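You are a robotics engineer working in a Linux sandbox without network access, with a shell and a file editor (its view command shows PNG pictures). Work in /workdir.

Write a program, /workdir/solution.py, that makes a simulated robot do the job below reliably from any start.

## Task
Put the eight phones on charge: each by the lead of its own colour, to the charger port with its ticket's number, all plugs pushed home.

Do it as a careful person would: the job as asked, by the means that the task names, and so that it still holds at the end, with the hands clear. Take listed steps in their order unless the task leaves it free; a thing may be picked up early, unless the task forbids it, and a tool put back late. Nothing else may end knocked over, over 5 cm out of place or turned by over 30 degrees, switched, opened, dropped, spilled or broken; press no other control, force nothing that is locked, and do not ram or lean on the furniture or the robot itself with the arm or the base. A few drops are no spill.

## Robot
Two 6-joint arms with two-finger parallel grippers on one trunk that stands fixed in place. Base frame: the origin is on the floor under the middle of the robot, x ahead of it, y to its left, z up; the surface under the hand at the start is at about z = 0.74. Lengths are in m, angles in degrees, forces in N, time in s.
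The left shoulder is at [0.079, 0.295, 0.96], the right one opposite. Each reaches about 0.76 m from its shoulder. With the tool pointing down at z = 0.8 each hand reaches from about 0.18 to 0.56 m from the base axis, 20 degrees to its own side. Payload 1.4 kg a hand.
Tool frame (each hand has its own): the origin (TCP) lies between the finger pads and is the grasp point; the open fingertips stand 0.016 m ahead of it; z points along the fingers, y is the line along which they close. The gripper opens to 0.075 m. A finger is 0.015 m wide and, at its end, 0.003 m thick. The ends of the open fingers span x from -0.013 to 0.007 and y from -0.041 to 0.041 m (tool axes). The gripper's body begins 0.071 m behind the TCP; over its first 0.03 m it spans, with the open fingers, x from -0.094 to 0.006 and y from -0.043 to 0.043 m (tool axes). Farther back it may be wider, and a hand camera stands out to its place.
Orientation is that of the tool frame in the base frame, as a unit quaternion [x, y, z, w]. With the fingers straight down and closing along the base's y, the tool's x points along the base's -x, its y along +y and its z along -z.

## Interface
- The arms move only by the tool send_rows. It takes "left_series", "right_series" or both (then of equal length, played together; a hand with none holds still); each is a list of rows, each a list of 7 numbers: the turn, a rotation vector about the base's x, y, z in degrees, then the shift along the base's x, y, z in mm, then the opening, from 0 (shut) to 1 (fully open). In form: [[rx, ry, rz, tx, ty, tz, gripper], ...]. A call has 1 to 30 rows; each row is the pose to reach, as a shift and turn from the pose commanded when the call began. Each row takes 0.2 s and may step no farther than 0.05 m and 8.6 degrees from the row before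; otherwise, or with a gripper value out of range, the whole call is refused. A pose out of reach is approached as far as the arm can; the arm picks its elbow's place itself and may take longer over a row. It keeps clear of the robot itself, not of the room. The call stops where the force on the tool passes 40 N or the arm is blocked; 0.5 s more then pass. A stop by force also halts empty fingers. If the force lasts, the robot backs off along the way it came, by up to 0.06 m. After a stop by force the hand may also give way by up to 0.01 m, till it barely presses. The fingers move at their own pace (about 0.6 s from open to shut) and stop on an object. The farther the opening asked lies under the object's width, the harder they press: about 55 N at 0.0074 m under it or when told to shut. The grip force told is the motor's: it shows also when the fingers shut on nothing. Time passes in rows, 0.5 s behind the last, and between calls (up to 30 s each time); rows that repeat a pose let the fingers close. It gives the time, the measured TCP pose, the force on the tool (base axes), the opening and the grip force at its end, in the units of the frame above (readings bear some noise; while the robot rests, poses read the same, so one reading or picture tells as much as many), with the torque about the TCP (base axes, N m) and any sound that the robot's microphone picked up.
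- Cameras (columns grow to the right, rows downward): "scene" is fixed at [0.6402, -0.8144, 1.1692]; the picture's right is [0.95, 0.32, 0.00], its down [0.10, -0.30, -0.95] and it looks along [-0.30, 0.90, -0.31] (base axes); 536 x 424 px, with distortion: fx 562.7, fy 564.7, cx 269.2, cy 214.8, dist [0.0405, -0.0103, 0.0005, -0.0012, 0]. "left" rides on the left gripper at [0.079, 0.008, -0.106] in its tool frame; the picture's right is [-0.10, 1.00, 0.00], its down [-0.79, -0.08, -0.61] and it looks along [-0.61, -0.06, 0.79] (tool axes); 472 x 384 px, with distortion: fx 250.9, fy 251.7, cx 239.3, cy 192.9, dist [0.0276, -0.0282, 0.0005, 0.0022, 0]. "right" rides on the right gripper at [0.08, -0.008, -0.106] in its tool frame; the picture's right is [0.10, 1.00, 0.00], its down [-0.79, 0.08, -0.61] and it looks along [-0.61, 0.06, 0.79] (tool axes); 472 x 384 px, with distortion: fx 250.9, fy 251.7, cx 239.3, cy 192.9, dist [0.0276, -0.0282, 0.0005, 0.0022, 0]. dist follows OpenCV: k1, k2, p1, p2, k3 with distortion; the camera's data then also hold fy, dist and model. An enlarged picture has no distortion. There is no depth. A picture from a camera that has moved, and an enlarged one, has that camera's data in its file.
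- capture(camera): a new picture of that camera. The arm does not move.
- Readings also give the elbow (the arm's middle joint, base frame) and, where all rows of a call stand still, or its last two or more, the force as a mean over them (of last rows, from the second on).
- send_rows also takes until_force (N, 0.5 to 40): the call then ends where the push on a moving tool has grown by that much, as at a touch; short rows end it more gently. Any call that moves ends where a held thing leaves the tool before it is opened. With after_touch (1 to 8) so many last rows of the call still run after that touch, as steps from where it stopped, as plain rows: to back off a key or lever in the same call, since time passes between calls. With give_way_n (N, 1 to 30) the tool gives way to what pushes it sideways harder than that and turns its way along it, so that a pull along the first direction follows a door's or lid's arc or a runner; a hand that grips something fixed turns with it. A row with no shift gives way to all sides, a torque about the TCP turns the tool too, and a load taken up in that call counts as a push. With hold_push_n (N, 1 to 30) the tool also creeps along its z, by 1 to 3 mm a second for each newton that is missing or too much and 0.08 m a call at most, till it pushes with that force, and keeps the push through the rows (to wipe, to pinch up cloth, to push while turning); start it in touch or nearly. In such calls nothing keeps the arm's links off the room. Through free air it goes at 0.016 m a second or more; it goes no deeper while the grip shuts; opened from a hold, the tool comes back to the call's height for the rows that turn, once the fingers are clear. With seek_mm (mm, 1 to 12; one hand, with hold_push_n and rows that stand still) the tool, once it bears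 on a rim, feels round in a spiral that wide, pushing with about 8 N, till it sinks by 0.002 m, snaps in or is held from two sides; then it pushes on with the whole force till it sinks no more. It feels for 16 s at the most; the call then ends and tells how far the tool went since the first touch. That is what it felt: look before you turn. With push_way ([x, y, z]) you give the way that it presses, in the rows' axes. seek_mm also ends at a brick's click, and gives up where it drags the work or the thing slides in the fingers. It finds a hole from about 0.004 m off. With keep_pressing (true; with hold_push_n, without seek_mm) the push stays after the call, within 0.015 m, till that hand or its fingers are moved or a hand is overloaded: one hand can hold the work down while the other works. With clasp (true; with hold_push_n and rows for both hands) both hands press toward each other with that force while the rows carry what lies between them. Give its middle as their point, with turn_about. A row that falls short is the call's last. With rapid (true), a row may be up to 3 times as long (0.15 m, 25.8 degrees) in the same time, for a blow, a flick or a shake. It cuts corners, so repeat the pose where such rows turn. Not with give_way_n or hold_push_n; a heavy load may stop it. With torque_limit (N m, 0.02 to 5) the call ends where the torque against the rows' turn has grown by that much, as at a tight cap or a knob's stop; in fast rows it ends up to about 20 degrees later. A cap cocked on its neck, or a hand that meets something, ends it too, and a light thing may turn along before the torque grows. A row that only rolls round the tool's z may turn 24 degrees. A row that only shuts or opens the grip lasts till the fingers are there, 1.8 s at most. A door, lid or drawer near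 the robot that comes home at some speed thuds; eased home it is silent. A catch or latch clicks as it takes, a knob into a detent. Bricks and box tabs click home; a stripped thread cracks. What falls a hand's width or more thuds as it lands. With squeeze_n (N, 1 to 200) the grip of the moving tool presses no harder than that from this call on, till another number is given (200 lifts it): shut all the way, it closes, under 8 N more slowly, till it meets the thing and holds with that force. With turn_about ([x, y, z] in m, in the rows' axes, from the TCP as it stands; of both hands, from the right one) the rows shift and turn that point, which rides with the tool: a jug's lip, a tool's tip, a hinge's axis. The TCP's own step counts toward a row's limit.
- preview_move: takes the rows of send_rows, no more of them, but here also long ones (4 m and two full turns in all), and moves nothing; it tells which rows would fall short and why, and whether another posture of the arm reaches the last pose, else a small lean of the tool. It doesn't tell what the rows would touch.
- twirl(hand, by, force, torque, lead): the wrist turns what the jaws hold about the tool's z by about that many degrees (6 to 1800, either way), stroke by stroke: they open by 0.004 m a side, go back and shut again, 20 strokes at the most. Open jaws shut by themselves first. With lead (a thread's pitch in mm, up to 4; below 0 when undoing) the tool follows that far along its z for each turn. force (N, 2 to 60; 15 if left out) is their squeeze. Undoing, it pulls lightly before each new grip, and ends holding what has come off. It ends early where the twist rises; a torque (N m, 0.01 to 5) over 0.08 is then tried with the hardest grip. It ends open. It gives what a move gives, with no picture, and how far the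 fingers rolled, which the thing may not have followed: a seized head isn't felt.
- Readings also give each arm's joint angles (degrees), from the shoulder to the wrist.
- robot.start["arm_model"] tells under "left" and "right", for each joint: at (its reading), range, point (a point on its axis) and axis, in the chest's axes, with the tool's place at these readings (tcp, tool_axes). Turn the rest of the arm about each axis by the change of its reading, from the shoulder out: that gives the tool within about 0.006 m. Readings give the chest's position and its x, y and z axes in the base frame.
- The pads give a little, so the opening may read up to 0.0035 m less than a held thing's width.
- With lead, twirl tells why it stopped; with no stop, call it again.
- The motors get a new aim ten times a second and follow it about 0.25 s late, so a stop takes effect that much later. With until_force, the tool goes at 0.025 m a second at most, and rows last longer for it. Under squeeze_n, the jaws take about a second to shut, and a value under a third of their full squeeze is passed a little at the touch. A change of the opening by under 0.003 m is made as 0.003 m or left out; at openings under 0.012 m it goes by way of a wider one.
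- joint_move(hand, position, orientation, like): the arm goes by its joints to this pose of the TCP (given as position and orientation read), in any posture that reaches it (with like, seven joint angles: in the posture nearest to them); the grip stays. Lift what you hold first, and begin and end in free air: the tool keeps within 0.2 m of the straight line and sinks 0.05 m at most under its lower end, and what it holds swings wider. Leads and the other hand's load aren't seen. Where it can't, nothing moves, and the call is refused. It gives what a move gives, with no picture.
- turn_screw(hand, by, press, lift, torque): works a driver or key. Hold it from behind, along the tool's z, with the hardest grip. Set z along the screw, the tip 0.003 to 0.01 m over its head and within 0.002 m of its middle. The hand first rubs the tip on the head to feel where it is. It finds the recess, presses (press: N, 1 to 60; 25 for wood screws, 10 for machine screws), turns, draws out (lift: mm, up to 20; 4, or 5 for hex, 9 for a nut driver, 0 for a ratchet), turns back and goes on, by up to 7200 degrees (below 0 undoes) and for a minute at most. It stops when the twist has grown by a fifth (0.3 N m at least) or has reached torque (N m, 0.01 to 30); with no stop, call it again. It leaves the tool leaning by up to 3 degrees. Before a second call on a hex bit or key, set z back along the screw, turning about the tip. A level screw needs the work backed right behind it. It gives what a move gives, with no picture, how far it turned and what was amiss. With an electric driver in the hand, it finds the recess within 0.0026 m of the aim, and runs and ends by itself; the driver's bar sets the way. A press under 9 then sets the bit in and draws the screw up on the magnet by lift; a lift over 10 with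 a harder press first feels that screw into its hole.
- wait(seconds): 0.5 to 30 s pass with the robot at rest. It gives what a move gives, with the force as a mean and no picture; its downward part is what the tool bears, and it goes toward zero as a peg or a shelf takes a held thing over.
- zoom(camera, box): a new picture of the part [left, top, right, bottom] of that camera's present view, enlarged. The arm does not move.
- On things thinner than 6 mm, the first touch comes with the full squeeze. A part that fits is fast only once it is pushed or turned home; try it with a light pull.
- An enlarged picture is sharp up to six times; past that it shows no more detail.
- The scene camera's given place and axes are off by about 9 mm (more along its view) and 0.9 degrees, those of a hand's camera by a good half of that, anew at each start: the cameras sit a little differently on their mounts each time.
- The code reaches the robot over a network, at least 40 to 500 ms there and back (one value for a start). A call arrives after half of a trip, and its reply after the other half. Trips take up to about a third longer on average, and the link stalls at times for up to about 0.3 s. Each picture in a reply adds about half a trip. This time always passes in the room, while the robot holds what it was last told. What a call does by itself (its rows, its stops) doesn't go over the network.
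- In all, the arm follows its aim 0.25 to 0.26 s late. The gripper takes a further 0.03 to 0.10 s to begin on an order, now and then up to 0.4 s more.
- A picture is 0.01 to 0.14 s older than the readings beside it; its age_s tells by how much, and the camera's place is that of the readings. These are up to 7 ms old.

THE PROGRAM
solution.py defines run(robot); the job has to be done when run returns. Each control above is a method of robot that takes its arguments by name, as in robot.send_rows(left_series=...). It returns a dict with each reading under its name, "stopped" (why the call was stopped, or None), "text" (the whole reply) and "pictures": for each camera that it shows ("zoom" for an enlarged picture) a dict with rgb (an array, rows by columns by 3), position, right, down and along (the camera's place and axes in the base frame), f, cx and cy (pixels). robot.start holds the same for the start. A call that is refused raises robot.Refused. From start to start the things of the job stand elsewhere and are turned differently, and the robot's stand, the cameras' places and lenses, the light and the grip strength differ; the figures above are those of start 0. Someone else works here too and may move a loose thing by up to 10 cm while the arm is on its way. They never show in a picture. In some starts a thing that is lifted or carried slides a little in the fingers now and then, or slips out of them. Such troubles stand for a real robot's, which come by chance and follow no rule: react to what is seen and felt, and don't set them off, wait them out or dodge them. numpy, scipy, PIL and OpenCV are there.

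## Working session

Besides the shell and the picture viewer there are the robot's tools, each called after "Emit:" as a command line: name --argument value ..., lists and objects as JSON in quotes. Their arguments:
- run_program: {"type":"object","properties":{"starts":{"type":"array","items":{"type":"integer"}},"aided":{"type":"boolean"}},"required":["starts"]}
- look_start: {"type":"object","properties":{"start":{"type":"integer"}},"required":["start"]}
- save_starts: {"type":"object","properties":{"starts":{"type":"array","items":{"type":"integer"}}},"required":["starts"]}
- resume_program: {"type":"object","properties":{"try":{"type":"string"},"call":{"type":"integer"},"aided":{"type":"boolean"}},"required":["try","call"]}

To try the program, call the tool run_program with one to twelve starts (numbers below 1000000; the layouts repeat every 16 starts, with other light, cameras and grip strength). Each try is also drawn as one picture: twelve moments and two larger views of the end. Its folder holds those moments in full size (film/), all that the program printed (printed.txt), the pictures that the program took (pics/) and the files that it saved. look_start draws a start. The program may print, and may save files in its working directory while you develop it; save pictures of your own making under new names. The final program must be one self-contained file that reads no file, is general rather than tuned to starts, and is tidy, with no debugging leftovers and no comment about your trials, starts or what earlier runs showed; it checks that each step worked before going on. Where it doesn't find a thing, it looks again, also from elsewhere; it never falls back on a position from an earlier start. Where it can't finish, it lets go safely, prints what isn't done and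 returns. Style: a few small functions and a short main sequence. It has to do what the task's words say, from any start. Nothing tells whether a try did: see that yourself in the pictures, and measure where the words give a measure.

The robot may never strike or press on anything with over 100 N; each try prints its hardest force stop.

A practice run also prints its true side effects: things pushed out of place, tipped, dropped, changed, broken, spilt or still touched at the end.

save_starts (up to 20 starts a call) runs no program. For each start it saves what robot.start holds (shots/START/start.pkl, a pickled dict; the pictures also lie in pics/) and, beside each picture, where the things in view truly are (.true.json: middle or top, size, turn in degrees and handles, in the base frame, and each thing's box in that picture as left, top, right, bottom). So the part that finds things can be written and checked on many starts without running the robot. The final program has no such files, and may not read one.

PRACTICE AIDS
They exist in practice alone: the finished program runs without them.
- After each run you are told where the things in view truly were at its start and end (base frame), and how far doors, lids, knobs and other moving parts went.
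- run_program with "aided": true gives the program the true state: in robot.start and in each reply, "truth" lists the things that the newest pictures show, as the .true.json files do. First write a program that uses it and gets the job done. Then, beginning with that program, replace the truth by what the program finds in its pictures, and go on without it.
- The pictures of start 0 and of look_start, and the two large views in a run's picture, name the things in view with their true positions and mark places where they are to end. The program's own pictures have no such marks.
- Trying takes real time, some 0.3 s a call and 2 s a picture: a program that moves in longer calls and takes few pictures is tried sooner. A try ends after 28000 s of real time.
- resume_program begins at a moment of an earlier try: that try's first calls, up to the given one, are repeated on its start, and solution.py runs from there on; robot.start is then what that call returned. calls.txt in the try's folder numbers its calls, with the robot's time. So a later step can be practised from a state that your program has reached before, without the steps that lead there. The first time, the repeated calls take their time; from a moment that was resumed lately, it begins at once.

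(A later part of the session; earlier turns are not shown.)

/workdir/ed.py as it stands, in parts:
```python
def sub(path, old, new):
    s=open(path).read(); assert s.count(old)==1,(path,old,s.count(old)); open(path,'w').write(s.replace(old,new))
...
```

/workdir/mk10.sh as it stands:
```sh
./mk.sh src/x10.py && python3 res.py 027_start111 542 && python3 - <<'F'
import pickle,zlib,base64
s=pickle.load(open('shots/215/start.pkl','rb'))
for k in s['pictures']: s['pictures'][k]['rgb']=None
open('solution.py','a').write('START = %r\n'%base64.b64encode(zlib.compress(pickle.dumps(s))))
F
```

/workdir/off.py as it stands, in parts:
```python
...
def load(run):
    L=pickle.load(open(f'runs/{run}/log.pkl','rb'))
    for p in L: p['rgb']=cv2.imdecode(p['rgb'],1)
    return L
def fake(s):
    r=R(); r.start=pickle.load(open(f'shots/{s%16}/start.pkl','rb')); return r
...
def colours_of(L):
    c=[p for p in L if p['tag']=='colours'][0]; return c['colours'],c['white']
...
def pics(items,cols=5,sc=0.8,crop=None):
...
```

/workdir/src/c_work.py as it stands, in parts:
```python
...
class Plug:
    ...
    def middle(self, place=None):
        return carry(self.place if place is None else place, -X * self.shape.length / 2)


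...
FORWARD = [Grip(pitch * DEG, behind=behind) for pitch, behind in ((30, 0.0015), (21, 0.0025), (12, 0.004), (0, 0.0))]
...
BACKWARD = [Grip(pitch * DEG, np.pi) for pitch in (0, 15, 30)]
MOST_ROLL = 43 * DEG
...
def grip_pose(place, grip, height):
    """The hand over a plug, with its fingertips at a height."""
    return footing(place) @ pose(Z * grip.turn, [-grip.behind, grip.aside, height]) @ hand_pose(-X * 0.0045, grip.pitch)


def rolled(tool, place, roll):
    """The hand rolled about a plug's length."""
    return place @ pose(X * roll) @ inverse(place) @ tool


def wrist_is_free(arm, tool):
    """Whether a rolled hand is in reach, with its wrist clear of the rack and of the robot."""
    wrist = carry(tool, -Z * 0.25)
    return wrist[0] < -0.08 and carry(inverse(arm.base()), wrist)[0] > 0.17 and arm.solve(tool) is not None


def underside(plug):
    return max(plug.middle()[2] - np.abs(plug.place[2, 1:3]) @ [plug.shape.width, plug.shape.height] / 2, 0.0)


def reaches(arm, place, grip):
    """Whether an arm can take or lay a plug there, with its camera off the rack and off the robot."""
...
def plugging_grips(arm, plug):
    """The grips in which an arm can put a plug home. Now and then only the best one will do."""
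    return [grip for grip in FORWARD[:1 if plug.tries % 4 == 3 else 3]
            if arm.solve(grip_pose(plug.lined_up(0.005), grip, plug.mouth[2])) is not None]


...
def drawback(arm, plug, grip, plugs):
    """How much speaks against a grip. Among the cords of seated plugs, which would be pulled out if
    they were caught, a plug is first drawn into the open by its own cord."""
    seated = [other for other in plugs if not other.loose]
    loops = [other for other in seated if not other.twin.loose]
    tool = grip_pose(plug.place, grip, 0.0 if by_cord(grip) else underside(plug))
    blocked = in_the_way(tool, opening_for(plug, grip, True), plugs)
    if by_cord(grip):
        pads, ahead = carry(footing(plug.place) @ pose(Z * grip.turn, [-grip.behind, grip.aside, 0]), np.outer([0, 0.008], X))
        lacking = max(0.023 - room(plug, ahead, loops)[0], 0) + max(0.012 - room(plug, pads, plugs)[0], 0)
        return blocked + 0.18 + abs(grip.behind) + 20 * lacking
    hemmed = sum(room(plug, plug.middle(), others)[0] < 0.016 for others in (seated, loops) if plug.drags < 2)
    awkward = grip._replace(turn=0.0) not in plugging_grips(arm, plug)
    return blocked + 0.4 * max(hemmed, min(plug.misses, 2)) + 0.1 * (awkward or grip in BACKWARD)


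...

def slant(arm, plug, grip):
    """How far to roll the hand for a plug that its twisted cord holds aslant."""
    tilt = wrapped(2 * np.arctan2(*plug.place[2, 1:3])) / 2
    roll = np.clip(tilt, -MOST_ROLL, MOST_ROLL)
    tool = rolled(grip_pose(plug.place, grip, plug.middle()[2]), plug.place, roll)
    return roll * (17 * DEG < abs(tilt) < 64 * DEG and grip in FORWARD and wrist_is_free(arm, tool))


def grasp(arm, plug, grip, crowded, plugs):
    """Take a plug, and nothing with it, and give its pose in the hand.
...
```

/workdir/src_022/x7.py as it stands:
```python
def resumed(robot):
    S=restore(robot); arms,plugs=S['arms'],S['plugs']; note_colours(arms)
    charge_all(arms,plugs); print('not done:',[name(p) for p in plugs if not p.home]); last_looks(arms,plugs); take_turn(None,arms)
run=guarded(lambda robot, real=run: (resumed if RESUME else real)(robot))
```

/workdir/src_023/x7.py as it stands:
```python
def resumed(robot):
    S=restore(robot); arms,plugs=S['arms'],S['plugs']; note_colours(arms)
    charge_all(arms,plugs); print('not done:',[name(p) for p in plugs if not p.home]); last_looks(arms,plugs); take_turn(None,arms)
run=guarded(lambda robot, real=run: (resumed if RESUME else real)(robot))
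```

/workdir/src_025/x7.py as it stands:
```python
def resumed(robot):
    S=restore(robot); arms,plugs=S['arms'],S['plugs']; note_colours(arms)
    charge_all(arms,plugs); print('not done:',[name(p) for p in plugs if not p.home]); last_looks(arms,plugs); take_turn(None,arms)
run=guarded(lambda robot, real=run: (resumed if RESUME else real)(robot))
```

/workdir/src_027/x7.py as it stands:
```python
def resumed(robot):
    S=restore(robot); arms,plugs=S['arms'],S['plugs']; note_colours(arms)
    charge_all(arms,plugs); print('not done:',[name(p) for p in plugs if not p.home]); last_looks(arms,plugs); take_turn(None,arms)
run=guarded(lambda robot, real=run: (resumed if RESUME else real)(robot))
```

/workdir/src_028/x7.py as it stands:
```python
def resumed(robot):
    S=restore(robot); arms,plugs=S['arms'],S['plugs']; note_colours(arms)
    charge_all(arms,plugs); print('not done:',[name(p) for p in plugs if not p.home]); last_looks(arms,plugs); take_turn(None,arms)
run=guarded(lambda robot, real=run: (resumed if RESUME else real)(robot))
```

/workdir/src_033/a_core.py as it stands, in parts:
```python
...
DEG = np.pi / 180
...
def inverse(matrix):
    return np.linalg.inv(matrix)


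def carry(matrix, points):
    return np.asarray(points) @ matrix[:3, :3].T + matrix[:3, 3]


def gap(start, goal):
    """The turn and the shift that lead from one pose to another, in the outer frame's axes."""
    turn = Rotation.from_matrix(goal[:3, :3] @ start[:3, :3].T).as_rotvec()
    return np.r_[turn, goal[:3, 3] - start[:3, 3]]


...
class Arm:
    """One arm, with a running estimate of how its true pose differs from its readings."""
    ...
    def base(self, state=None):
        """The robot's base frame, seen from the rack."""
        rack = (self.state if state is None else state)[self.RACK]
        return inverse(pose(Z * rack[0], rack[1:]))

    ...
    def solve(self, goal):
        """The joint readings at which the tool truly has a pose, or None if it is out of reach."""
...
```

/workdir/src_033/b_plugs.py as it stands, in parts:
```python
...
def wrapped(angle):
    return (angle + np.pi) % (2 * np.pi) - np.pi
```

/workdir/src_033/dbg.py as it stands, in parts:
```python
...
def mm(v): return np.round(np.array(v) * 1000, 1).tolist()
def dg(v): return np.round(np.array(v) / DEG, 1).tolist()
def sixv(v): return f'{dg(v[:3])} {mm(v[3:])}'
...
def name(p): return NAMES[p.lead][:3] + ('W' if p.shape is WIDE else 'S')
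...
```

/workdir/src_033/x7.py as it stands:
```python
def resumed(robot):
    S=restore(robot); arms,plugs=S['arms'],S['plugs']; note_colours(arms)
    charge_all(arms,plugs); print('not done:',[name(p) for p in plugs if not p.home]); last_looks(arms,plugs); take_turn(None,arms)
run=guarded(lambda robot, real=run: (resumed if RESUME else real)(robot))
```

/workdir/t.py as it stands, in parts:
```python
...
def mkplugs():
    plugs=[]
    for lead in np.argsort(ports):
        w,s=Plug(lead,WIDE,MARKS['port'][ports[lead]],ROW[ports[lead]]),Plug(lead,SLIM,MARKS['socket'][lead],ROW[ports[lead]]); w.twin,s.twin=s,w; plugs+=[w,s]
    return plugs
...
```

```bash
cd /workdir && cat src/a_core.py
```

```text
"""Put eight phones on charge.

All places are in the rack's frame: the origin lies on the table under the middle of the charger's
front, x runs into the rack, y along it to the left, z up. Each hand camera finds its own place
from the ports and labels, and each arm learns from that how far its readings are off.
"""
from collections import namedtuple
from contextlib import suppress
from copy import copy
from itertools import cycle, product

import cv2
import numpy as np
from scipy.ndimage import uniform_filter
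from scipy.optimize import linear_sum_assignment
from scipy.spatial.transform import Rotation

X, Y, Z = np.eye(3)
DEG = np.pi / 180
TABLE = 0.74

# The rack, slot by slot from the left.
SPACING = 0.082
ROW = (3.5 - np.arange(8)) * SPACING
MARKS = {
    "port": np.array([[0.0, y, 0.020] for y in ROW]),
    "label": np.array([[0.015, y, 0.038] for y in ROW]),
    "socket": np.array([[0.0441, y - 0.028, 0.0575] for y in ROW]),
}
TICKETS = np.array([[0.0836, y - 0.028, 0.0632] for y in ROW])

# The rear corner of the fingertips, in the tool's frame.
TIP = np.array([0.006, 0.0, 0.016])
OPENING = 0.075


class Trouble(Exception):
    """A step didn't work."""


# ---------------------------------------------------------------- geometry

def pose(turn=(0, 0, 0), shift=(0, 0, 0)):
    matrix = np.eye(4)
    matrix[:3, :3] = cv2.Rodrigues(np.array(turn, float))[0]
    matrix[:3, 3] = shift
    return matrix


def inverse(matrix):
    return np.linalg.inv(matrix)


def carry(matrix, points):
    return np.asarray(points) @ matrix[:3, :3].T + matrix[:3, 3]


def gap(start, goal):
    """The turn and the shift that lead from one pose to another, in the outer frame's axes."""
    turn = Rotation.from_matrix(goal[:3, :3] @ start[:3, :3].T).as_rotvec()
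    return np.r_[turn, goal[:3, 3] - start[:3, 3]]


def shifted(matrix, shift):
    return pose(shift=shift) @ matrix


def line(start, goal, speed, turning=7.5 * DEG):
    """The poses that lead to a goal in even steps."""
    way = gap(start, goal)
    count = int(max(np.linalg.norm(way[:3]) / turning, np.linalg.norm(way[3:]) / speed)) + 1
    return [pose(way[:3] * part, start[:3, 3] + way[3:] * part) @ shifted(start, -start[:3, 3])
            for part in np.arange(1, count + 1) / count]


def hand_pose(tip, pitch, yaw=0.0):
    """The tool with its fingertips at a place, leaning forward from straight down by pitch."""
    return pose(Z * yaw, tip) @ pose(Y * (np.pi - pitch)) @ pose(shift=-TIP)


def hand_yaw(tool):
    return np.arctan2(-tool[0, 1], tool[1, 1])


def refine(mean, cov, misfit, start=None, scales=(30, 10, 4, 2, 2)):
    """The likeliest state and its covariance, from a prior and misfits in units of their noise."""
    state = np.array(mean if start is None else start, float)
    prior = info = np.linalg.inv(cov)
    for scale in scales:
        miss = misfit(state)
        slope = np.array([misfit(state + step) - miss for step in np.eye(len(state)) * 1e-6]).T * 1e6
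        weight = 1 / (1 + (miss / scale) ** 2)
        info = prior + slope.T @ (weight[:, None] * slope)
        state -= np.linalg.solve(info, slope.T @ (weight * miss) + prior @ (state - mean))
    return state, np.linalg.inv(info)


def disc(size):
    return cv2.getStructuringElement(cv2.MORPH_ELLIPSE, (size, size))


def peak_offset(before, at, after):
    return (before - after) / (2 * np.minimum(before - 2 * at + after, -1e-9))


# ---------------------------------------------------------------- pictures

class View:
    """A picture, its lens, and the pose of its camera."""

    def __init__(self, picture, place):
        self.rgb = picture["rgb"].astype(np.float32)
        self.focal = np.array([picture["f"], picture.get("fy", picture["f"])], float)
        self.centre = np.array([picture["cx"], picture["cy"]]) - 0.5
        self.dist = np.array(picture.get("dist", np.zeros(5)), float)
        self.place = place

    def project(self, points, place=None):
        local = carry(inverse(self.place if place is None else place), points)
        x, y = np.moveaxis(local[..., :2] / np.maximum(local[..., 2:], 1e-3), -1, 0)
        k1, k2, p1, p2, k3 = self.dist
        r2 = np.minimum(x * x + y * y, 2.0)
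        grow = 1 + r2 * (k1 + r2 * (k2 + r2 * k3))
        u = x * grow + 2 * p1 * x * y + p2 * (r2 + 2 * x * x)
        v = y * grow + 2 * p2 * x * y + p1 * (r2 + 2 * y * y)
        return np.stack([u, v], -1) * self.focal + self.centre

    def holds(self, pixels, margin=0):
        size = np.array(self.rgb.shape[1::-1])
        return np.all((pixels >= margin) & (pixels <= size - 1 - margin), axis=-1)

    def pixel_size(self, point):
        return max(carry(inverse(self.place), point)[2], 1e-3) / self.focal[0]

    def sample(self, pixels, image=None):
        return cv2.remap(self.rgb if image is None else image, pixels.astype(np.float32), None,
                         cv2.INTER_LINEAR)

    def flatten(self, points, image=None):
        """What the picture shows at a grid of places."""
        return self.sample(self.project(points), image)


def grid(centre, across, up, columns, rows):
    """Places round a centre, so many steps to each side."""
    a, b = np.meshgrid(np.arange(-columns, columns + 1), np.arange(-rows, rows + 1))
    return centre + a[..., None] * across + b[..., None] * up


def mark_pattern(kind, step):
    """How a mark of the rack looks, the part of it that counts, and its upright direction."""
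    half, up = {"port": ((0.010, 0.0057), Z), "socket": ((0.0072, 0.0035), Z),
                "label": ((0.019, 0.0148), X)}[kind]
    spots = np.abs(grid(0, X * step, Y * step, int(half[0] / step), int(half[1] / step)))

    def box(width, height):
        inside = np.clip((np.array([width, height]) / 2 - spots[..., :2]) / step + 0.5, 0, 1)
        return inside.prod(-1).astype(np.float32)

    if kind == "port":
        return box(0.0145, 0.0069) - 1.15 * box(0.013, 0.0053), box(1, 1), up
    if kind == "socket":
        return -box(0.0088, 0.0034), box(1, 1), up
    return box(0.0277, 0.0248), 1 - np.ceil(box(0.016, 0.023)), up


def mark_scores(view, kind, centre, reach):
    """Places within reach (across, up) of a centre, and how like a mark the picture is at each."""
    size = view.pixel_size(centre)
    step = max(size / 2, 0.0004 if kind == "label" else 0.00015, min(reach) / 60)
    pattern, mask, up = mark_pattern(kind, step)
    tall = step / np.linalg.norm(view.project(centre + up * step) - view.project(centre))
    pattern = cv2.GaussianBlur(pattern, (0, 0), 0.7 * size / step, sigmaY=min(0.7 * tall / step, 8))
    columns, rows = (np.array(reach) / step).astype(int) + 1
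    spots = grid(centre, Y * step, up * step, columns + pattern.shape[1] // 2, rows + pattern.shape[0] // 2)
    flat = view.flatten(spots)
    flat = flat.max(2) if kind == "socket" else flat.mean(2)
    scores = cv2.matchTemplate(flat, pattern, cv2.TM_CCOEFF_NORMED, mask=mask)
    scores[~(np.abs(scores) <= 1)] = 0
    return grid(centre, Y * step, up * step, columns, rows), scores


def find_mark(view, kind, centre, reach):
    """The pixel of a mark that should lie within reach of a place, or None."""
    if not view.holds(view.project(centre), 4) or view.pixel_size(centre) * view.focal[0] < 0.05:
        return None
    spots, scores = mark_scores(view, kind, centre, (reach, reach))
    i, j = np.unravel_index(scores.argmax(), scores.shape)
    if scores[i, j] < 0.84 or not (0 < i < len(scores) - 1 and 0 < j < len(scores[0]) - 1):
        return None
    return view.project(spots[i, j] + (spots[i, j + 1] - spots[i, j]) * peak_offset(*scores[i, j - 1:j + 2])
                        + (spots[i + 1, j] - spots[i, j]) * peak_offset(*scores[i - 1:i + 2, j]))


def find_fingertip(view, pixel, reach):
    """The end of a dark finger near a pixel, against the mat. Fingers point up the picture."""
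    corner = np.maximum(pixel - reach, 0).astype(int)
    window = cv2.GaussianBlur(view.rgb, (0, 0), 1.0)[corner[1]:int(pixel[1]) + reach, corner[0]:int(pixel[0]) + reach]
    mat = np.median(view.rgb[:int(pixel[1])], axis=(0, 1))
    relative = window / mat
    grey = relative[..., 1] < 0.955 * relative[..., ::2].mean(2)
    dark = grey & (relative[..., 1] < 0.8) & (np.ptp(window, axis=2) < 0.3 * window.max(2))
    parts = cv2.connectedComponents(cv2.morphologyEx(dark.astype(np.uint8), cv2.MORPH_OPEN, disc(5)))[1]
    rows, columns = np.nonzero(parts == np.bincount(parts[-1], minlength=2)[1:].argmax() + 1)
    if not len(rows) or rows.min() == 0:
        return None
    end = rows <= rows.min() + 2
    return corner + [columns[end].mean(), rows[end].mean() - 1.5]


# ---------------------------------------------------------------- the arms

class Arm:
    """One arm, with a running estimate of how its true pose differs from its readings."""

    JOINTS = [0, 1, 3, 4, 5, 6]
    # The estimate: joint offsets, sag under gravity, the camera's mount, the rack's place, play.
    OFFSET, SAG, MOUNT, RACK, PLAY = slice(0, 6), slice(6, 9), slice(9, 15), slice(15, 19), slice(19, 25)
    PLAY_SIZE = np.r_[[0.25 * DEG] * 3, [0.001] * 3]
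    DOUBT = np.r_[[0.01 * DEG, 0.7 * DEG, 0.7 * DEG, 3.5 * DEG, 2 * DEG, 3.5 * DEG], [0.02, 0.03, 0.06],
                  [0.7 * DEG] * 3, [0.005, 0.005, 0.009], [4 * DEG, 0.05, 0.05, 0.004], PLAY_SIZE]

    def __init__(self, robot, side):
        self.robot, self.side, self.sign = robot, side, 1 if side == "left" else -1
        start, model = robot.start, robot.start["arm_model"][side]
        self.axes = np.array(model["axis"])[self.JOINTS]
        self.axes /= np.linalg.norm(self.axes, axis=1, keepdims=True)
        self.points = np.array(model["point"])[self.JOINTS]
        self.home = np.array(model["at"])[self.JOINTS] * DEG
        self.limits = np.array(model["range"])[self.JOINTS] * DEG
        self.chest = pose(shift=start["chest position"])
        self.tool = pose(Rotation.from_matrix(np.array(model["tool_axes"]).T).as_rotvec(), model["tcp"])
        self.lens = start["pictures"][side]
        turn = Rotation.from_matrix(np.array([self.lens[k] for k in ("right", "down", "along")]).T)
        self.mount = inverse(self.chest @ self.tool) @ pose(turn.as_rotvec(), self.lens["position"])
        self.state, self.cov = np.zeros(25), np.diag(self.DOUBT ** 2)
        self.state[self.RACK] = [0, 0.52, 0.1, TABLE]
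        self.joints, self.reply, self.opening = self.home, start, OPENING
        self.parked, self.heard, self.white, self.colours = False, set(), np.ones(3), None

    def call(self, control, **arguments):
        try:
            reply = getattr(self.robot, control)(**arguments)
        except self.robot.Refused as refusal:
            raise Trouble(str(refusal))
        self.heard |= {sound for sound in ("snap", "pop") if sound in reply["text"]}
        return reply

    def chain(self, joints):
        """The tool's pose in the base frame, and each joint's axis and a point on it."""
        link, axes, points = self.chest, [], []
        for axis, point, angle in zip(self.axes, self.points, joints - self.home):
            axes.append(link[:3, :3] @ axis)
            points.append(carry(link, point))
            turn = pose(axis * angle)
            turn[:3, 3] = point - turn[:3, :3] @ point
            link = link @ turn
        return link @ self.tool, np.array(axes), np.array(points)

    def levers(self, joints):
        tool, axes, points = self.chain(joints)
        weight = (tool[:3, 3] + points[5]) / 2
        return (np.cross(weight - points[1:4], -Z) * axes[1:4]).sum(1) - [0.35, 0.25, 0.0]

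    def base(self, state=None):
        """The robot's base frame, seen from the rack."""
        rack = (self.state if state is None else state)[self.RACK]
        return inverse(pose(Z * rack[0], rack[1:]))

    def true_pose(self, joints=None, state=None, levers=None):
        joints = self.joints if joints is None else joints
        state = self.state if state is None else state
        levers = self.levers(joints) if levers is None else levers
        bent = joints + state[self.OFFSET] + np.r_[0, state[self.SAG] * levers, 0, 0]
        return self.base(state) @ self.chain(bent)[0] @ pose(*state[self.PLAY].reshape(2, 3))

    def camera_on_tool(self, state=None):
        return self.mount @ pose(*(self.state if state is None else state)[self.MOUNT].reshape(2, 3))

    def camera(self):
        return self.true_pose() @ self.camera_on_tool()

    def solve(self, goal):
        """The joint readings at which the tool truly has a pose, or None if it is out of reach."""
        joints = np.array([0, 30, 100, 30, 90, 0]) * DEG
        for _ in range(30):
            miss = gap(self.true_pose(joints), goal)
            if np.abs(miss).max() < 2e-5:
                inside = (joints > self.limits[:, 0] + 3 * DEG) & (joints < self.limits[:, 1] - 3 * DEG)
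                return joints if inside.all() and joints[2] > 28 * DEG else None
            tool, axes, points = self.chain(joints)
            turn = self.base()[:3, :3].T
            slope = np.hstack([axes @ turn, np.cross(axes, tool[:3, 3] - points) @ turn]).T
            step = np.linalg.solve(slope.T @ slope + 1e-6 * np.eye(6), slope.T @ miss)
            joints = joints + step / max(1, np.abs(step).max() / 0.4)
        return None

    def note(self, reply):
        """Take in new readings. The farther the arm went, the less is known of its play."""
        joints = np.array(reply[self.side + "_joint angles"])[self.JOINTS] * DEG
        keep = np.ones(25)
        keep[self.PLAY] = 0.85 * np.exp(-np.abs(joints - self.joints).max() / (25 * DEG))
        self.state = self.state * keep
        self.cov = self.cov * np.outer(keep, keep) + np.diag((1 - keep ** 2) * self.DOUBT ** 2)
        self.joints, self.reply = joints, reply

    def reading(self, name):
        return np.array(self.reply[f"{self.side}_{name}"])

    def play(self, way):
        """Go from the first of some poses, in the readings' terms, through the others: one a row."""
        for first in range(0, len(way) - 1, 30):
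            steps = [gap(way[first], goal) for goal in way[first + 1:first + 31]]
            rows = [np.r_[step[:3] / DEG, step[3:] * 1000, self.opening / OPENING].round(4).tolist() for step in steps]
            self.note(self.call("send_rows", **{self.side + "_series": rows}))
            if self.reply["stopped"]:
                raise Trouble(self.reply["stopped"])

    def reach(self, goal):
        joints = self.solve(goal)
        if joints is None:
            raise Trouble("out of reach")
        return joints

    def move(self, *goals, speed=0.035, rest=1):
        """Go through true poses in straight lines."""
        way = [self.chain(self.joints)[0]]
        for goal in goals:
            way += line(way[-1], self.chain(self.reach(goal))[0], speed)
        self.play(way + way[-1:] * rest)

    def set_opening(self, width):
        self.opening = width
        self.play([np.eye(4)] * 2)

    def let_go(self):
        """If the fingers are down among the cords, open them a little and draw them straight up."""
        height = 0.1 - carry(self.true_pose(), TIP)[2]
        if height > 0.005:
            self.set_opening(self.opening or float(self.reading("width")) + 0.012)
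            now = self.chain(self.joints)[0]
            self.play([now] + line(now, shifted(now, Z * (height + 0.005)), 0.02))

    def learn(self, view, points, pixels, noise):
        """Correct the estimate so that known places fall on their pixels."""
        levers = self.levers(self.joints)

        def misfit(state):
            place = self.true_pose(state=state, levers=levers) @ self.camera_on_tool(state)
            return (view.project(points, place) - pixels).ravel() / noise
        return refine(self.state, self.cov, misfit)

    def locate(self, view, doubts=(0.02,)):
        """Find the camera's place from the marks in its picture. Gives how many it found."""
        settled, found = (self.state, self.cov), []
        for reach, kinds in [(doubt, ["label"]) for doubt in (*doubts, 0.012)] + [(0.005, MARKS), (0.002, MARKS)]:
            marks = [(point, find_mark(view, kind, point, reach)) for kind in kinds for point in MARKS[kind]]
            found = [(point, pixel) for point, pixel in marks if pixel is not None]
            if found:
                self.state, self.cov = settled
                self.state, self.cov = self.learn(view, *map(np.array, zip(*found)), 0.2)
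                view.place = self.camera()
        return len(found)

    def capture(self):
        return View(self.call("capture", camera=self.side)["pictures"][self.side], self.camera())

    def look(self):
        view = self.capture()
        self.locate(view)
        return view

    def zoom(self, point, times):
        """An enlarged picture round a place."""
        view = View(self.lens, self.camera())
        size = np.array(view.rgb.shape[1::-1])
        corner = np.clip(view.project(point) - size / times / 2, 0, size - size / times)
        box = [int(value) for value in (*corner, *(corner + size / times))]
        return View(self.call("zoom", camera=self.side, box=box)["pictures"]["zoom"], view.place)

    def assume_rack(self, view, shift, state, cov):
        """Start afresh from an earlier estimate, with the rack moved along by a shift."""
        place = shifted(view.place, -shift)
        rack = self.state[self.RACK] + np.r_[0, self.base()[:3, :3].T @ shift]
        self.state, self.cov, view.place = state.copy(), cov, place
        self.state[self.RACK] = rack
        return self.locate(view, (0.038, 0.025))

    def find_rack(self):
        """Lock on to the label ahead, then count along the row to its end on this arm's side."""
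        state, cov = self.state.copy(), self.cov
        end, outward = MARKS["label"][0 if self.sign > 0 else -1], self.sign * SPACING * Y
        for x, y in ((0.33, 0.15), (0.30, 0.22), (0.28, 0.1), (0.36, 0.28), (0.25, 0.2)):
            self.state, self.cov = state.copy(), cov
            self.move(self.base() @ hand_pose([x, 0.1 + self.sign * y, 0.93], 35 * DEG))
            view = self.capture()
            ahead = np.r_[view.place[:2, 3] + [0.32, -self.sign * 0.03], end[2]]
            spots, scores = mark_scores(view, "label", ahead, (0.08, 0.16))
            shifts = spots[np.unravel_index(scores.argmax(), scores.shape)] - MARKS["label"]
            if self.assume_rack(view, min(shifts, key=np.linalg.norm), state, cov) < 5:
                continue
            last = max(n for n in range(-7, 8) if n == -7 or find_mark(view, "label", end + n * outward, 0.008) is not None)
            if view.holds(view.project(end + (last + 1) * outward), 12):
                if self.assume_rack(view, last * outward, state, cov) >= 6:
                    return view
        raise Trouble("the charger wasn't found")

    def find_fingers(self):
        """Find how the camera sits on the hand from where it sees the open fingertips."""
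        corners = TIP + np.outer([-1, 1], Y) * (self.reading("width") / 2 + 0.0023)
        view = self.zoom(carry(self.true_pose(), TIP), 2.0)
        expected = view.project(corners, self.camera_on_tool())
        pixels = [find_fingertip(view, pixel, 60) for pixel in expected]
        if any(pixel is None for pixel in pixels):
            return False

        def misfit(state):
            return (view.project(corners, self.camera_on_tool(state)) - pixels).ravel() / 0.8
        state, cov = refine(self.state, self.cov, misfit, scales=(1e3,) * 3)
        if np.abs(misfit(state)).max() > 3 or np.abs(state[self.MOUNT][3:]).max() > 0.03:
            return False
        self.state, self.cov = state, cov
        return True
```

```bash
cd /workdir && cat > t20.py <<'F'
from off import *
from t import mkplugs
L2=load('032_start215'); C,W=colours_of(load('027_start111')); rb=fake(215); arms=[Arm(rb,s) for s in ('left','right')]; plugs=mkplugs()
for a in arms:
    c=[p for p in L2 if p['side']==a.side]
    print(a.side,len(c))
    a.state=(c or L2)[-1]['state'].copy()
    if not c: a.state[:15]=0
cur=[q for q in plugs if name(q)=='whiS'][0]
for n in (97,40):
    P=[p for p in L2 if p['n']==n][0]['plug']; cur.place=P
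    print(n,sixv(gap(np.eye(4),P)), 'base', mm(arms[0].base()[:3,3]))
    tilt = wrapped(2 * np.arctan2(*P[2, 1:3])) / 2
    for a in arms:
      for g in FORWARD:
        roll=np.clip(tilt,-MOST_ROLL,MOST_ROLL)
        T=rolled(grip_pose(P,g,cur.middle()[2]),P,roll); w=carry(T,-Z*0.25)
        print(a.side,dg(g.pitch),dg(tilt),mm(w),mm(carry(inverse(a.base()),w)),a.solve(T) is not None,reaches(a,P,g), [a.solve(rolled(grip_pose(P,g,cur.middle()[2]),P,roll*f)) is not None for f in (0.8,0.6,0.4)])
F
python3 t20.py; cat fp.py; ls runs | tail -20
```

```text
left 34
right 18
97 [50.7, 6.7, 11.7] [-51.8, -118.1, 7.5] base [-480.6, -87.0, -736.7]
left 30.0 51.1 [-160.5, -304.9, 179.1] [320.2, -217.7, 915.7] False True [False, False, True]
left 21.0 51.1 [-121.7, -308.4, 191.4] [359.0, -221.2, 928.1] False True [False, False, True]
left 12.0 51.1 [-82.2, -307.4, 199.2] [398.5, -220.2, 935.9] False True [False, False, False]
left 0.0 51.1 [-23.5, -297.8, 202.3] [457.2, -210.5, 939.0] False False [False, False, False]
right 30.0 51.1 [-160.5, -304.9, 179.1] [307.1, -218.1, 916.8] True True [True, True, True]
right 21.0 51.1 [-121.7, -308.4, 191.4] [345.8, -222.0, 929.2] True True [True, True, True]
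right 12.0 51.1 [-82.2, -307.4, 199.2] [385.3, -221.4, 937.0] True True [True, True, True]
right 0.0 51.1 [-23.5, -297.8, 202.3] [444.2, -212.4, 940.0] True True [True, True, True]
40 [49.7, -59.4, -87.7] [-125.6, -19.2, 7.6] base [-480.6, -87.0, -736.7]
left 30.0 68.7 [-252.5, 155.8, 178.8] [227.9, 243.0, 915.5] True True [True, True, True]
left 21.0 68.7 [-271.4, 121.8, 191.2] [209.1, 208.9, 927.9] True True [True, True, True]
left 12.0 68.7 [-286.4, 85.2, 199.1] [194.1, 172.3, 935.8] True True [True, True, True]
left 0.0 68.7 [-301.3, 27.6, 202.3] [179.3, 114.7, 939.0] True True [True, True, True]
right 30.0 68.7 [-252.5, 155.8, 178.8] [220.0, 243.6, 916.5] False False [False, False, False]
right 21.0 68.7 [-271.4, 121.8, 191.2] [200.8, 209.8, 929.0] False False [False, False, False]
right 12.0 68.7 [-286.4, 85.2, 199.1] [185.4, 173.4, 936.9] False False [False, False, False]
right 0.0 68.7 [-301.3, 27.6, 202.3] [169.9, 115.9, 940.0] False False [False, False, False]
import sys,os,json,re,numpy as np,cv2
def items(r):
    out=[]
    for f in os.listdir(f'runs/{r}/pics'):
        m=re.match(r'(\d+)_(\w+)\.json',f)
        if m: out.append((int(m[1]),m[2],json.load(open(f'runs/{r}/pics/{f}')),f'runs/{r}/pics/{f[:-5]}.png'))
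    return sorted(out,key=lambda x:x[0])
def sheet(its,cols,sc,out='v/a.png',crop=None):
    ims=[]
    for n,k,j,p in its:
        im=cv2.imread(p)[::-1,::-1]
        if crop: im=im[crop[1]:crop[3],crop[0]:crop[2]]
        im=cv2.resize(im,(int((crop[2]-crop[0] if crop else 472)*sc),int((crop[3]-crop[1] if crop else 384)*sc)),interpolation=cv2.INTER_AREA).copy()
        cv2.putText(im,str(n),(3,12),0,.45,(0,255,255)); ims.append(im)
    while len(ims)%cols: ims.append(ims[0]*0)
    cv2.imwrite(out,np.vstack([np.hstack(ims[i:i+cols]) for i in range(0,len(ims),cols)]))
def tables(r,lo=0,hi=9999): return [i for i in items(r) if i[1]=='zoom' and i[2]['f']<470 and i[2]['position'][2]>0.98 and lo<=i[0]<hi]
025_start100
025_start101
025_start107
025_start108
025_start109
025_start111
026_start111
027_start111
028_start208
028_start209
028_start210
028_start211
028_start212
028_start213
028_start214
028_start215
030_start215
031_start111
032_start215
033_start111
```

```bash
cd /workdir && cat > e2.py <<'F'
from ed import *
sub(C,'''def slant(arm, plug, grip):
    """How far to roll the hand for a plug that its twisted cord holds aslant."""
    tilt = wrapped(2 * np.arctan2(*plug.place[2, 1:3])) / 2
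    roll = np.clip(tilt, -MOST_ROLL, MOST_ROLL)
    tool = rolled(grip_pose(plug.place, grip, plug.middle()[2]), plug.place, roll)
    return roll * (17 * DEG < abs(tilt) < 64 * DEG and grip in FORWARD and wrist_is_free(arm, tool))


''','')
sub(C,'''def underside(plug):''','''def slant(arm, plug, grip):
    """How far to roll the hand for a plug that its twisted cord holds aslant."""
    tilt = wrapped(2 * np.arctan2(*plug.place[2, 1:3])) / 2
    roll = np.clip(tilt, -MOST_ROLL, MOST_ROLL)
    tool = rolled(grip_pose(plug.place, grip, plug.middle()[2]), plug.place, roll)
    return roll * (17 * DEG < abs(tilt) < 64 * DEG and grip in FORWARD and wrist_is_free(arm, tool))


def underside(plug):''')
sub(C,'''    return blocked + 0.4 * max(hemmed, min(plug.misses, 2)) + 0.1 * (awkward or grip in BACKWARD)
''','''    return (blocked + 0.4 * max(hemmed, min(plug.misses, 2)) + 0.1 * (awkward or grip in BACKWARD)
            - 0.05 * (slant(arm, plug, grip) != 0))
''')
F
python3 e2.py && cat >> t20.py <<'F'
for a in arms: print(a.side,[dg(g.pitch) for g in plugging_grips(a,cur)], mm(cur.mouth))
F
./mk.sh src/x7.py; python3 t20.py | tail -3; python3 t11.py 027_start111 2>&1 | tail -5; sh mk10.sh; cat mk.sh
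```

```text
right 0.0 68.7 [-301.3, 27.6, 202.3] [169.9, 115.9, 940.0] False False [False, False, False]
left [30.0, 21.0, 12.0] [44.1, 13.0, 57.5]
right [] [44.1, 13.0, 57.5]
    sheet(ims[:28],7)
    ~~~~~^^^^^^^^^^^^
  File "/workdir/off.py", line 26, in sheet
    H=max(i.shape[0] for i in ims);W=max(i.shape[1] for i in ims)
ValueError: max() iterable argument is empty
#!/bin/sh
cat src/a_core.py src/b_plugs.py $(ls src/c_*.py 2>/dev/null) src/dbg.py "$@" > solution.py && python3 -c "import solution"
```

```bash
cd /workdir && ./mk.sh src/x7.py; cat t11.py | head -50; python3 t11.py 025_start111 2>&1 | tail -8; sh mk10.sh
```

```text
# exercise handle() on logged pictures with a mock arm
from off import *
from t import mkplugs
import off,time,re
ims=[]
for r in sys.argv[1:]:
  L=load(r); C,W=colours_of(L); rb=fake(int(r[9:])); rb.t=0; arms=[Arm(rb,s) for s in ('left','right')]; plugs=mkplugs()
  for a in arms:
    a.state=[p for p in L if p['side']==a.side][-1]['state']; a.white=W[a.side]; a.colours=C
  LOG.append({})
  def move(self,*goals,speed=0,rest=0):
    for g in goals: self.joints=self.reach(g)
  Arm.move=move; Arm.set_opening=lambda s,w:setattr(s,'opening',w); Arm.let_go=lambda s:None; Arm.look=lambda s:None
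  Arm.reading=lambda s,n: np.array(0.002 if s.robot.tag=='cord' else cur.shape.width-0.0013)
  off.see_held=lambda a,p,g:g; Arm.zoom=lambda s,*k: vs
  def push(a,p,h,s): p.home=True; say('pushed'); return True
  off.push=push
  homes={}; H=set(); 
  for l in open(f'runs/{r}/notes.txt'):
    w=l.split()
    if not w: continue
    if w[0]=='==': homes[int(w[2])]=set(H)
    if w[0]=='PLUG': c=w[1][:3]+w[2][0].upper()
    if w[0]=='BACK': c=w[1]
    if w[0]=='push' and w[-1]=='True': H.add(c)
  survs={}; out=[]; seen=set()
  for p in L:
    if p['tag']=='table' and 'lead' in p: survs[p['lead'],p['wide']]=p
    if p['tag']=='hover' and p.get('box') and 'lead' in p and (p['lead'],p['wide']) in survs and p['n']<720:
        s=survs[p['lead'],p['wide']]
        if s['n'] in seen: continue
        seen.add(s['n']); vs=View(s,s['place']); ms=colour_masks(vs,W[s['side']],C)
        cur=[q for q in plugs if q.lead==p['lead'] and (q.shape is WIDE)==p['wide']][0]
        H=homes[max(k for k in homes if k<p['n'])]
        for q in plugs:
            q.home=name(q) in H and q is not cur; q.drags=np.int64(0); q.misses=0
            if q.home: q.place=q.lined_up(0)
        if cur.twin.loose:
            f=[f for f in likely_plugs(vs,ms[cur.lead],[WIDE,SLIM]) if f[1] is cur.twin.shape]
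            if f: cur.twin.place=f[0][2]
        P0=cur.place=p['plug']; cur.from_above=(vs,ms); note_clutter(cur); G=cord_grips(cur)
        off.see_closely=lambda a,pl,near,yaws,earlier=():(near,0.9,None,False)
        NOTES.clear(); t=time.time(); rb.tag=''
        try: handle(arms,cur,cur,plugs)
        except Trouble as e: say('T',e)
        g=[n for n in NOTES if n.split()[0]=='grip'][-1].split()
        if g[2:5]!=['30','0','2'] or 'pushed' not in NOTES:
            out.append(f"{s['n']}{name(cur)} {'/'.join(g[2:5])} r{g[-1]}"+('!' if 'pushed' in NOTES else '')+''.join(n for n in NOTES if n[0]=='T'))
            if int(g[4])>10 or float(g[-1])<22:
                im=bgr(s); draw(im,vs,cur.shape,P0,(255,255,0)); draw(im,vs,cur.shape,cur.place,(255,0,255))
025_start111 47bluW 12/0/4 r1000.0! | 403yelS 0/0/70 r12.0 | 663whiS 0/-6/52 r21.0
```

Emit:
resume_program --try "028_start215" --call 747

```text
start 215: the program ran to its end; ended at 1427 s after 142 calls; force stops 0; side effects: none; picture: runs/034_start215/film.png
truly, at the start (base frame, m): red charging lead middle [0.311, 0.274, 0.742]; red wide plug middle [0.392, 0.307, 0.745], turned -81.0 degrees; red slim plug middle [0.397, 0.267, 0.744], turned -81.0 degrees; yellow charging lead middle [0.324, 0.091, 0.742]; yellow wide plug middle [0.399, 0.136, 0.745], turned -72.0 degrees; yellow slim plug middle [0.41, 0.098, 0.744], turned -72.0 degrees; blue charging lead middle [0.319, 0.412, 0.742]; blue wide plug middle [0.403, 0.392, 0.745], turned -117.0 degrees; blue slim plug middle [0.384, 0.357, 0.744], turned -117.0 degrees; white charging lead middle [0.262, -0.024, 0.744]; white wide plug middle [0.344, -0.029, 0.745], turned -109.0 degrees; white slim plug middle [0.341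, -0.067, 0.744], turned -107.0 degrees; green charging lead middle [0.243, 0.194, 0.742]; green wide plug middle [0.33, 0.198, 0.745], turned -100.0 degrees; green slim plug middle [0.322, 0.159, 0.744], turned -100.0 degrees; pink charging lead middle [0.259, 0.03, 0.744]
truly, at the end (base frame, m): red charging lead middle [0.406, 0.343, 0.78]; red wide plug middle [0.454, 0.294, 0.76], turned -90.0 degrees; red slim plug middle [0.497, 0.348, 0.798], turned -90.0 degrees; yellow charging lead middle [0.414, 0.208, 0.775]; yellow wide plug middle [0.454, 0.212, 0.76], turned -90.0 degrees; yellow slim plug middle [0.497, 0.266, 0.797], turned -90.0 degrees; blue charging lead middle [0.414, 0.273, 0.773]; blue wide plug middle [0.454, 0.376, 0.76], turned -89.0 degrees; blue slim plug middle [0.497, 0.184, 0.798], turned -90.0 degrees; white charging lead middle [0.371, 0.064, 0.76]; white wide plug middle [0.452, -0.028, 0.76], turned -110.0 degrees; white slim plug middle [0.352, 0.091, 0.746], turned -43.0 degrees; green charging lead middle [0.41, 0.097, 0.783]; green wide plug middle [0.454, 0.131, 0.76], turned -90.0 degrees; green slim plug middle [0.497, 0.02, 0.797], turned -90.0 degrees; pink charging lead middle [0.344, 0.018, 0.748]
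not done: ['pinS', 'whiS', 'purS']
tries 7 moves 0
```

```bash
cd /workdir; python3 summ.py -f 034_start215 | cut -c1-260 | head -90; cat t16.py
```

```text
## 034_start215
[28] whiS S.89 C.98 H.96^3 L.96 w7.4 PUT(-89,36,30,r1)
[44] whiS S.65 C1.0 H.94 L.98 w7.4 PUT(-121,-9,-45,r1)
[61] whiS S.81 C.81 H.98^4 L.96 w7.4 PUT(-109,66,30,r1)
[78] whiS [80]short S.59 C.86 H1.0 L1.0 w7.2 PUT(-97,0,0,r1)
[95] whiS S.71 C1.0 H.99 L.97 w7.4 PUT(-97,-3,-15,r1)
[112] whiS S.71 C.84 H.87^4 G21/0/2 H.95 L.95 w7.4 PUT(-121,59,45,r0)
from off import *
it=[]
for r in ('032_start215','033_start111'):
    L=load(r); it.append((r,[p['n'] for p in L if p['tag'] in('table','low') and p.get('box')][1:10]+[p['n'] for p in L if p['tag']=='end'][-1:]))
    for p in L:
        if p['tag']=='low' and 'plug' in p: print(p['n'],np.round(Rotation.from_matrix(p['plug'][:3,:3]).as_euler('ZYX',degrees=True)),mm(p['plug'][:3,3]))
pics(it,cols=5,sc=0.72)
```

View /workdir/runs/034_start215/film.png

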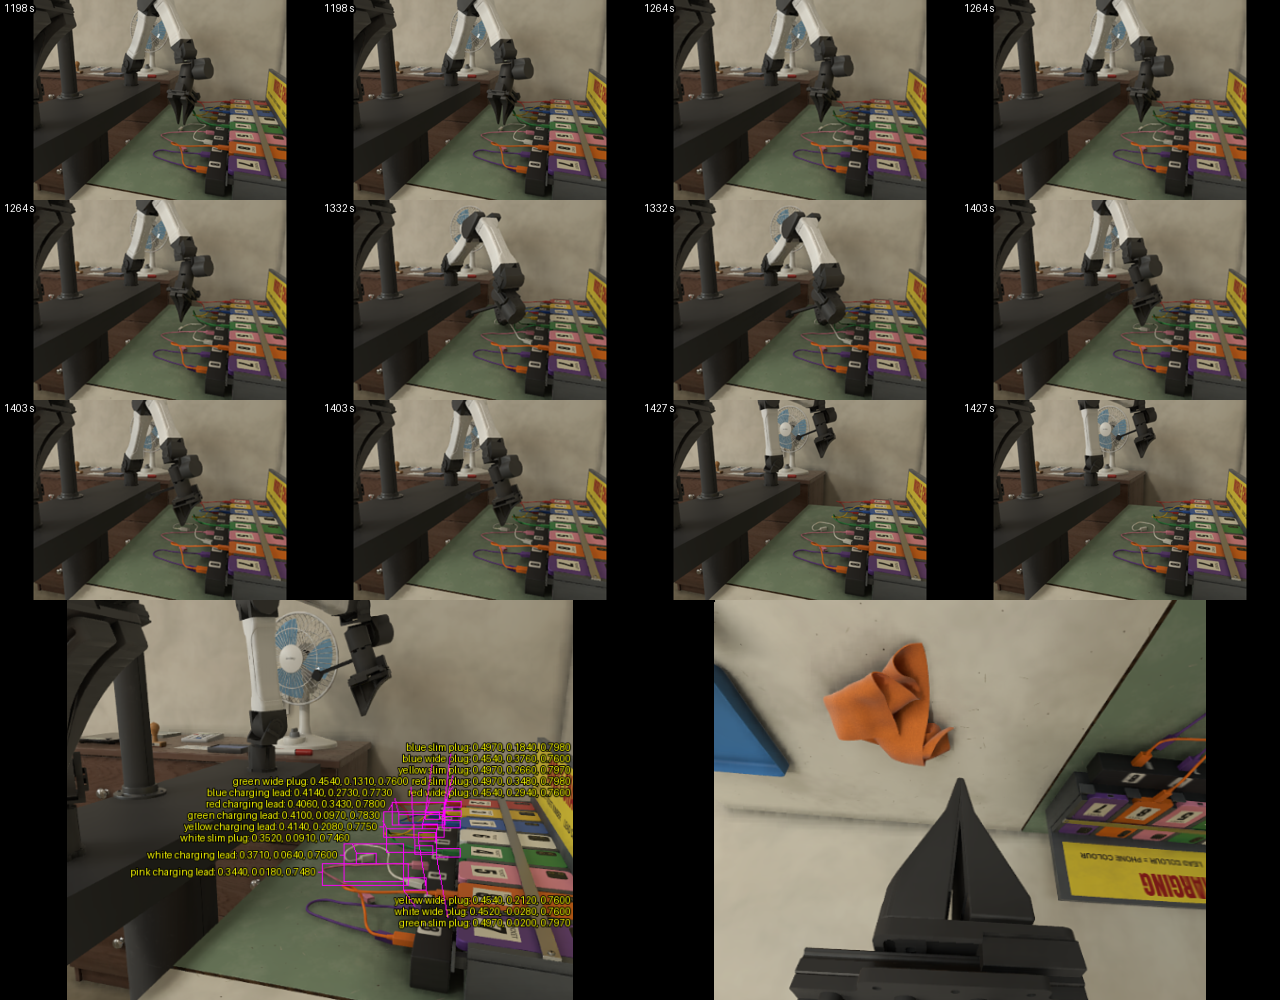

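```bash
cd /workdir && ./mk.sh src/x7.py; cat > t16.py <<'F'
from off import *
it=[]
for r in sys.argv[1:]:
    L=load(r); it.append((r,[p['n'] for p in L if p['tag'] in('table','low') and p.get('box')][0:14]+[p['n'] for p in L if p['tag']=='end'][-1:]))
    for p in L:
        if p['tag']=='low' and 'plug' in p: print(p['n'],np.round(Rotation.from_matrix(p['plug'][:3,:3]).as_euler('ZYX',degrees=True)),mm(p['plug'][:3,3]))
pics(it,cols=5,sc=0.72)
F
python3 t16.py 034_start215
```

```text
40 [-101.   -0.   69.] [-125.3, -19.2, 7.5]
57 [-5. -0. 90.] [-94.1, -13.3, 6.6]
74 [-36.   0.  58.] [-118.4, -25.8, 7.9]
91 [21. -0. 90.] [-98.5, 24.5, 6.6]
108 [ 8. -0. 89.] [-96.3, 4.1, 6.5]
130 [ 2.  6. 76.] [-98.6, -0.4, 7.9]
```

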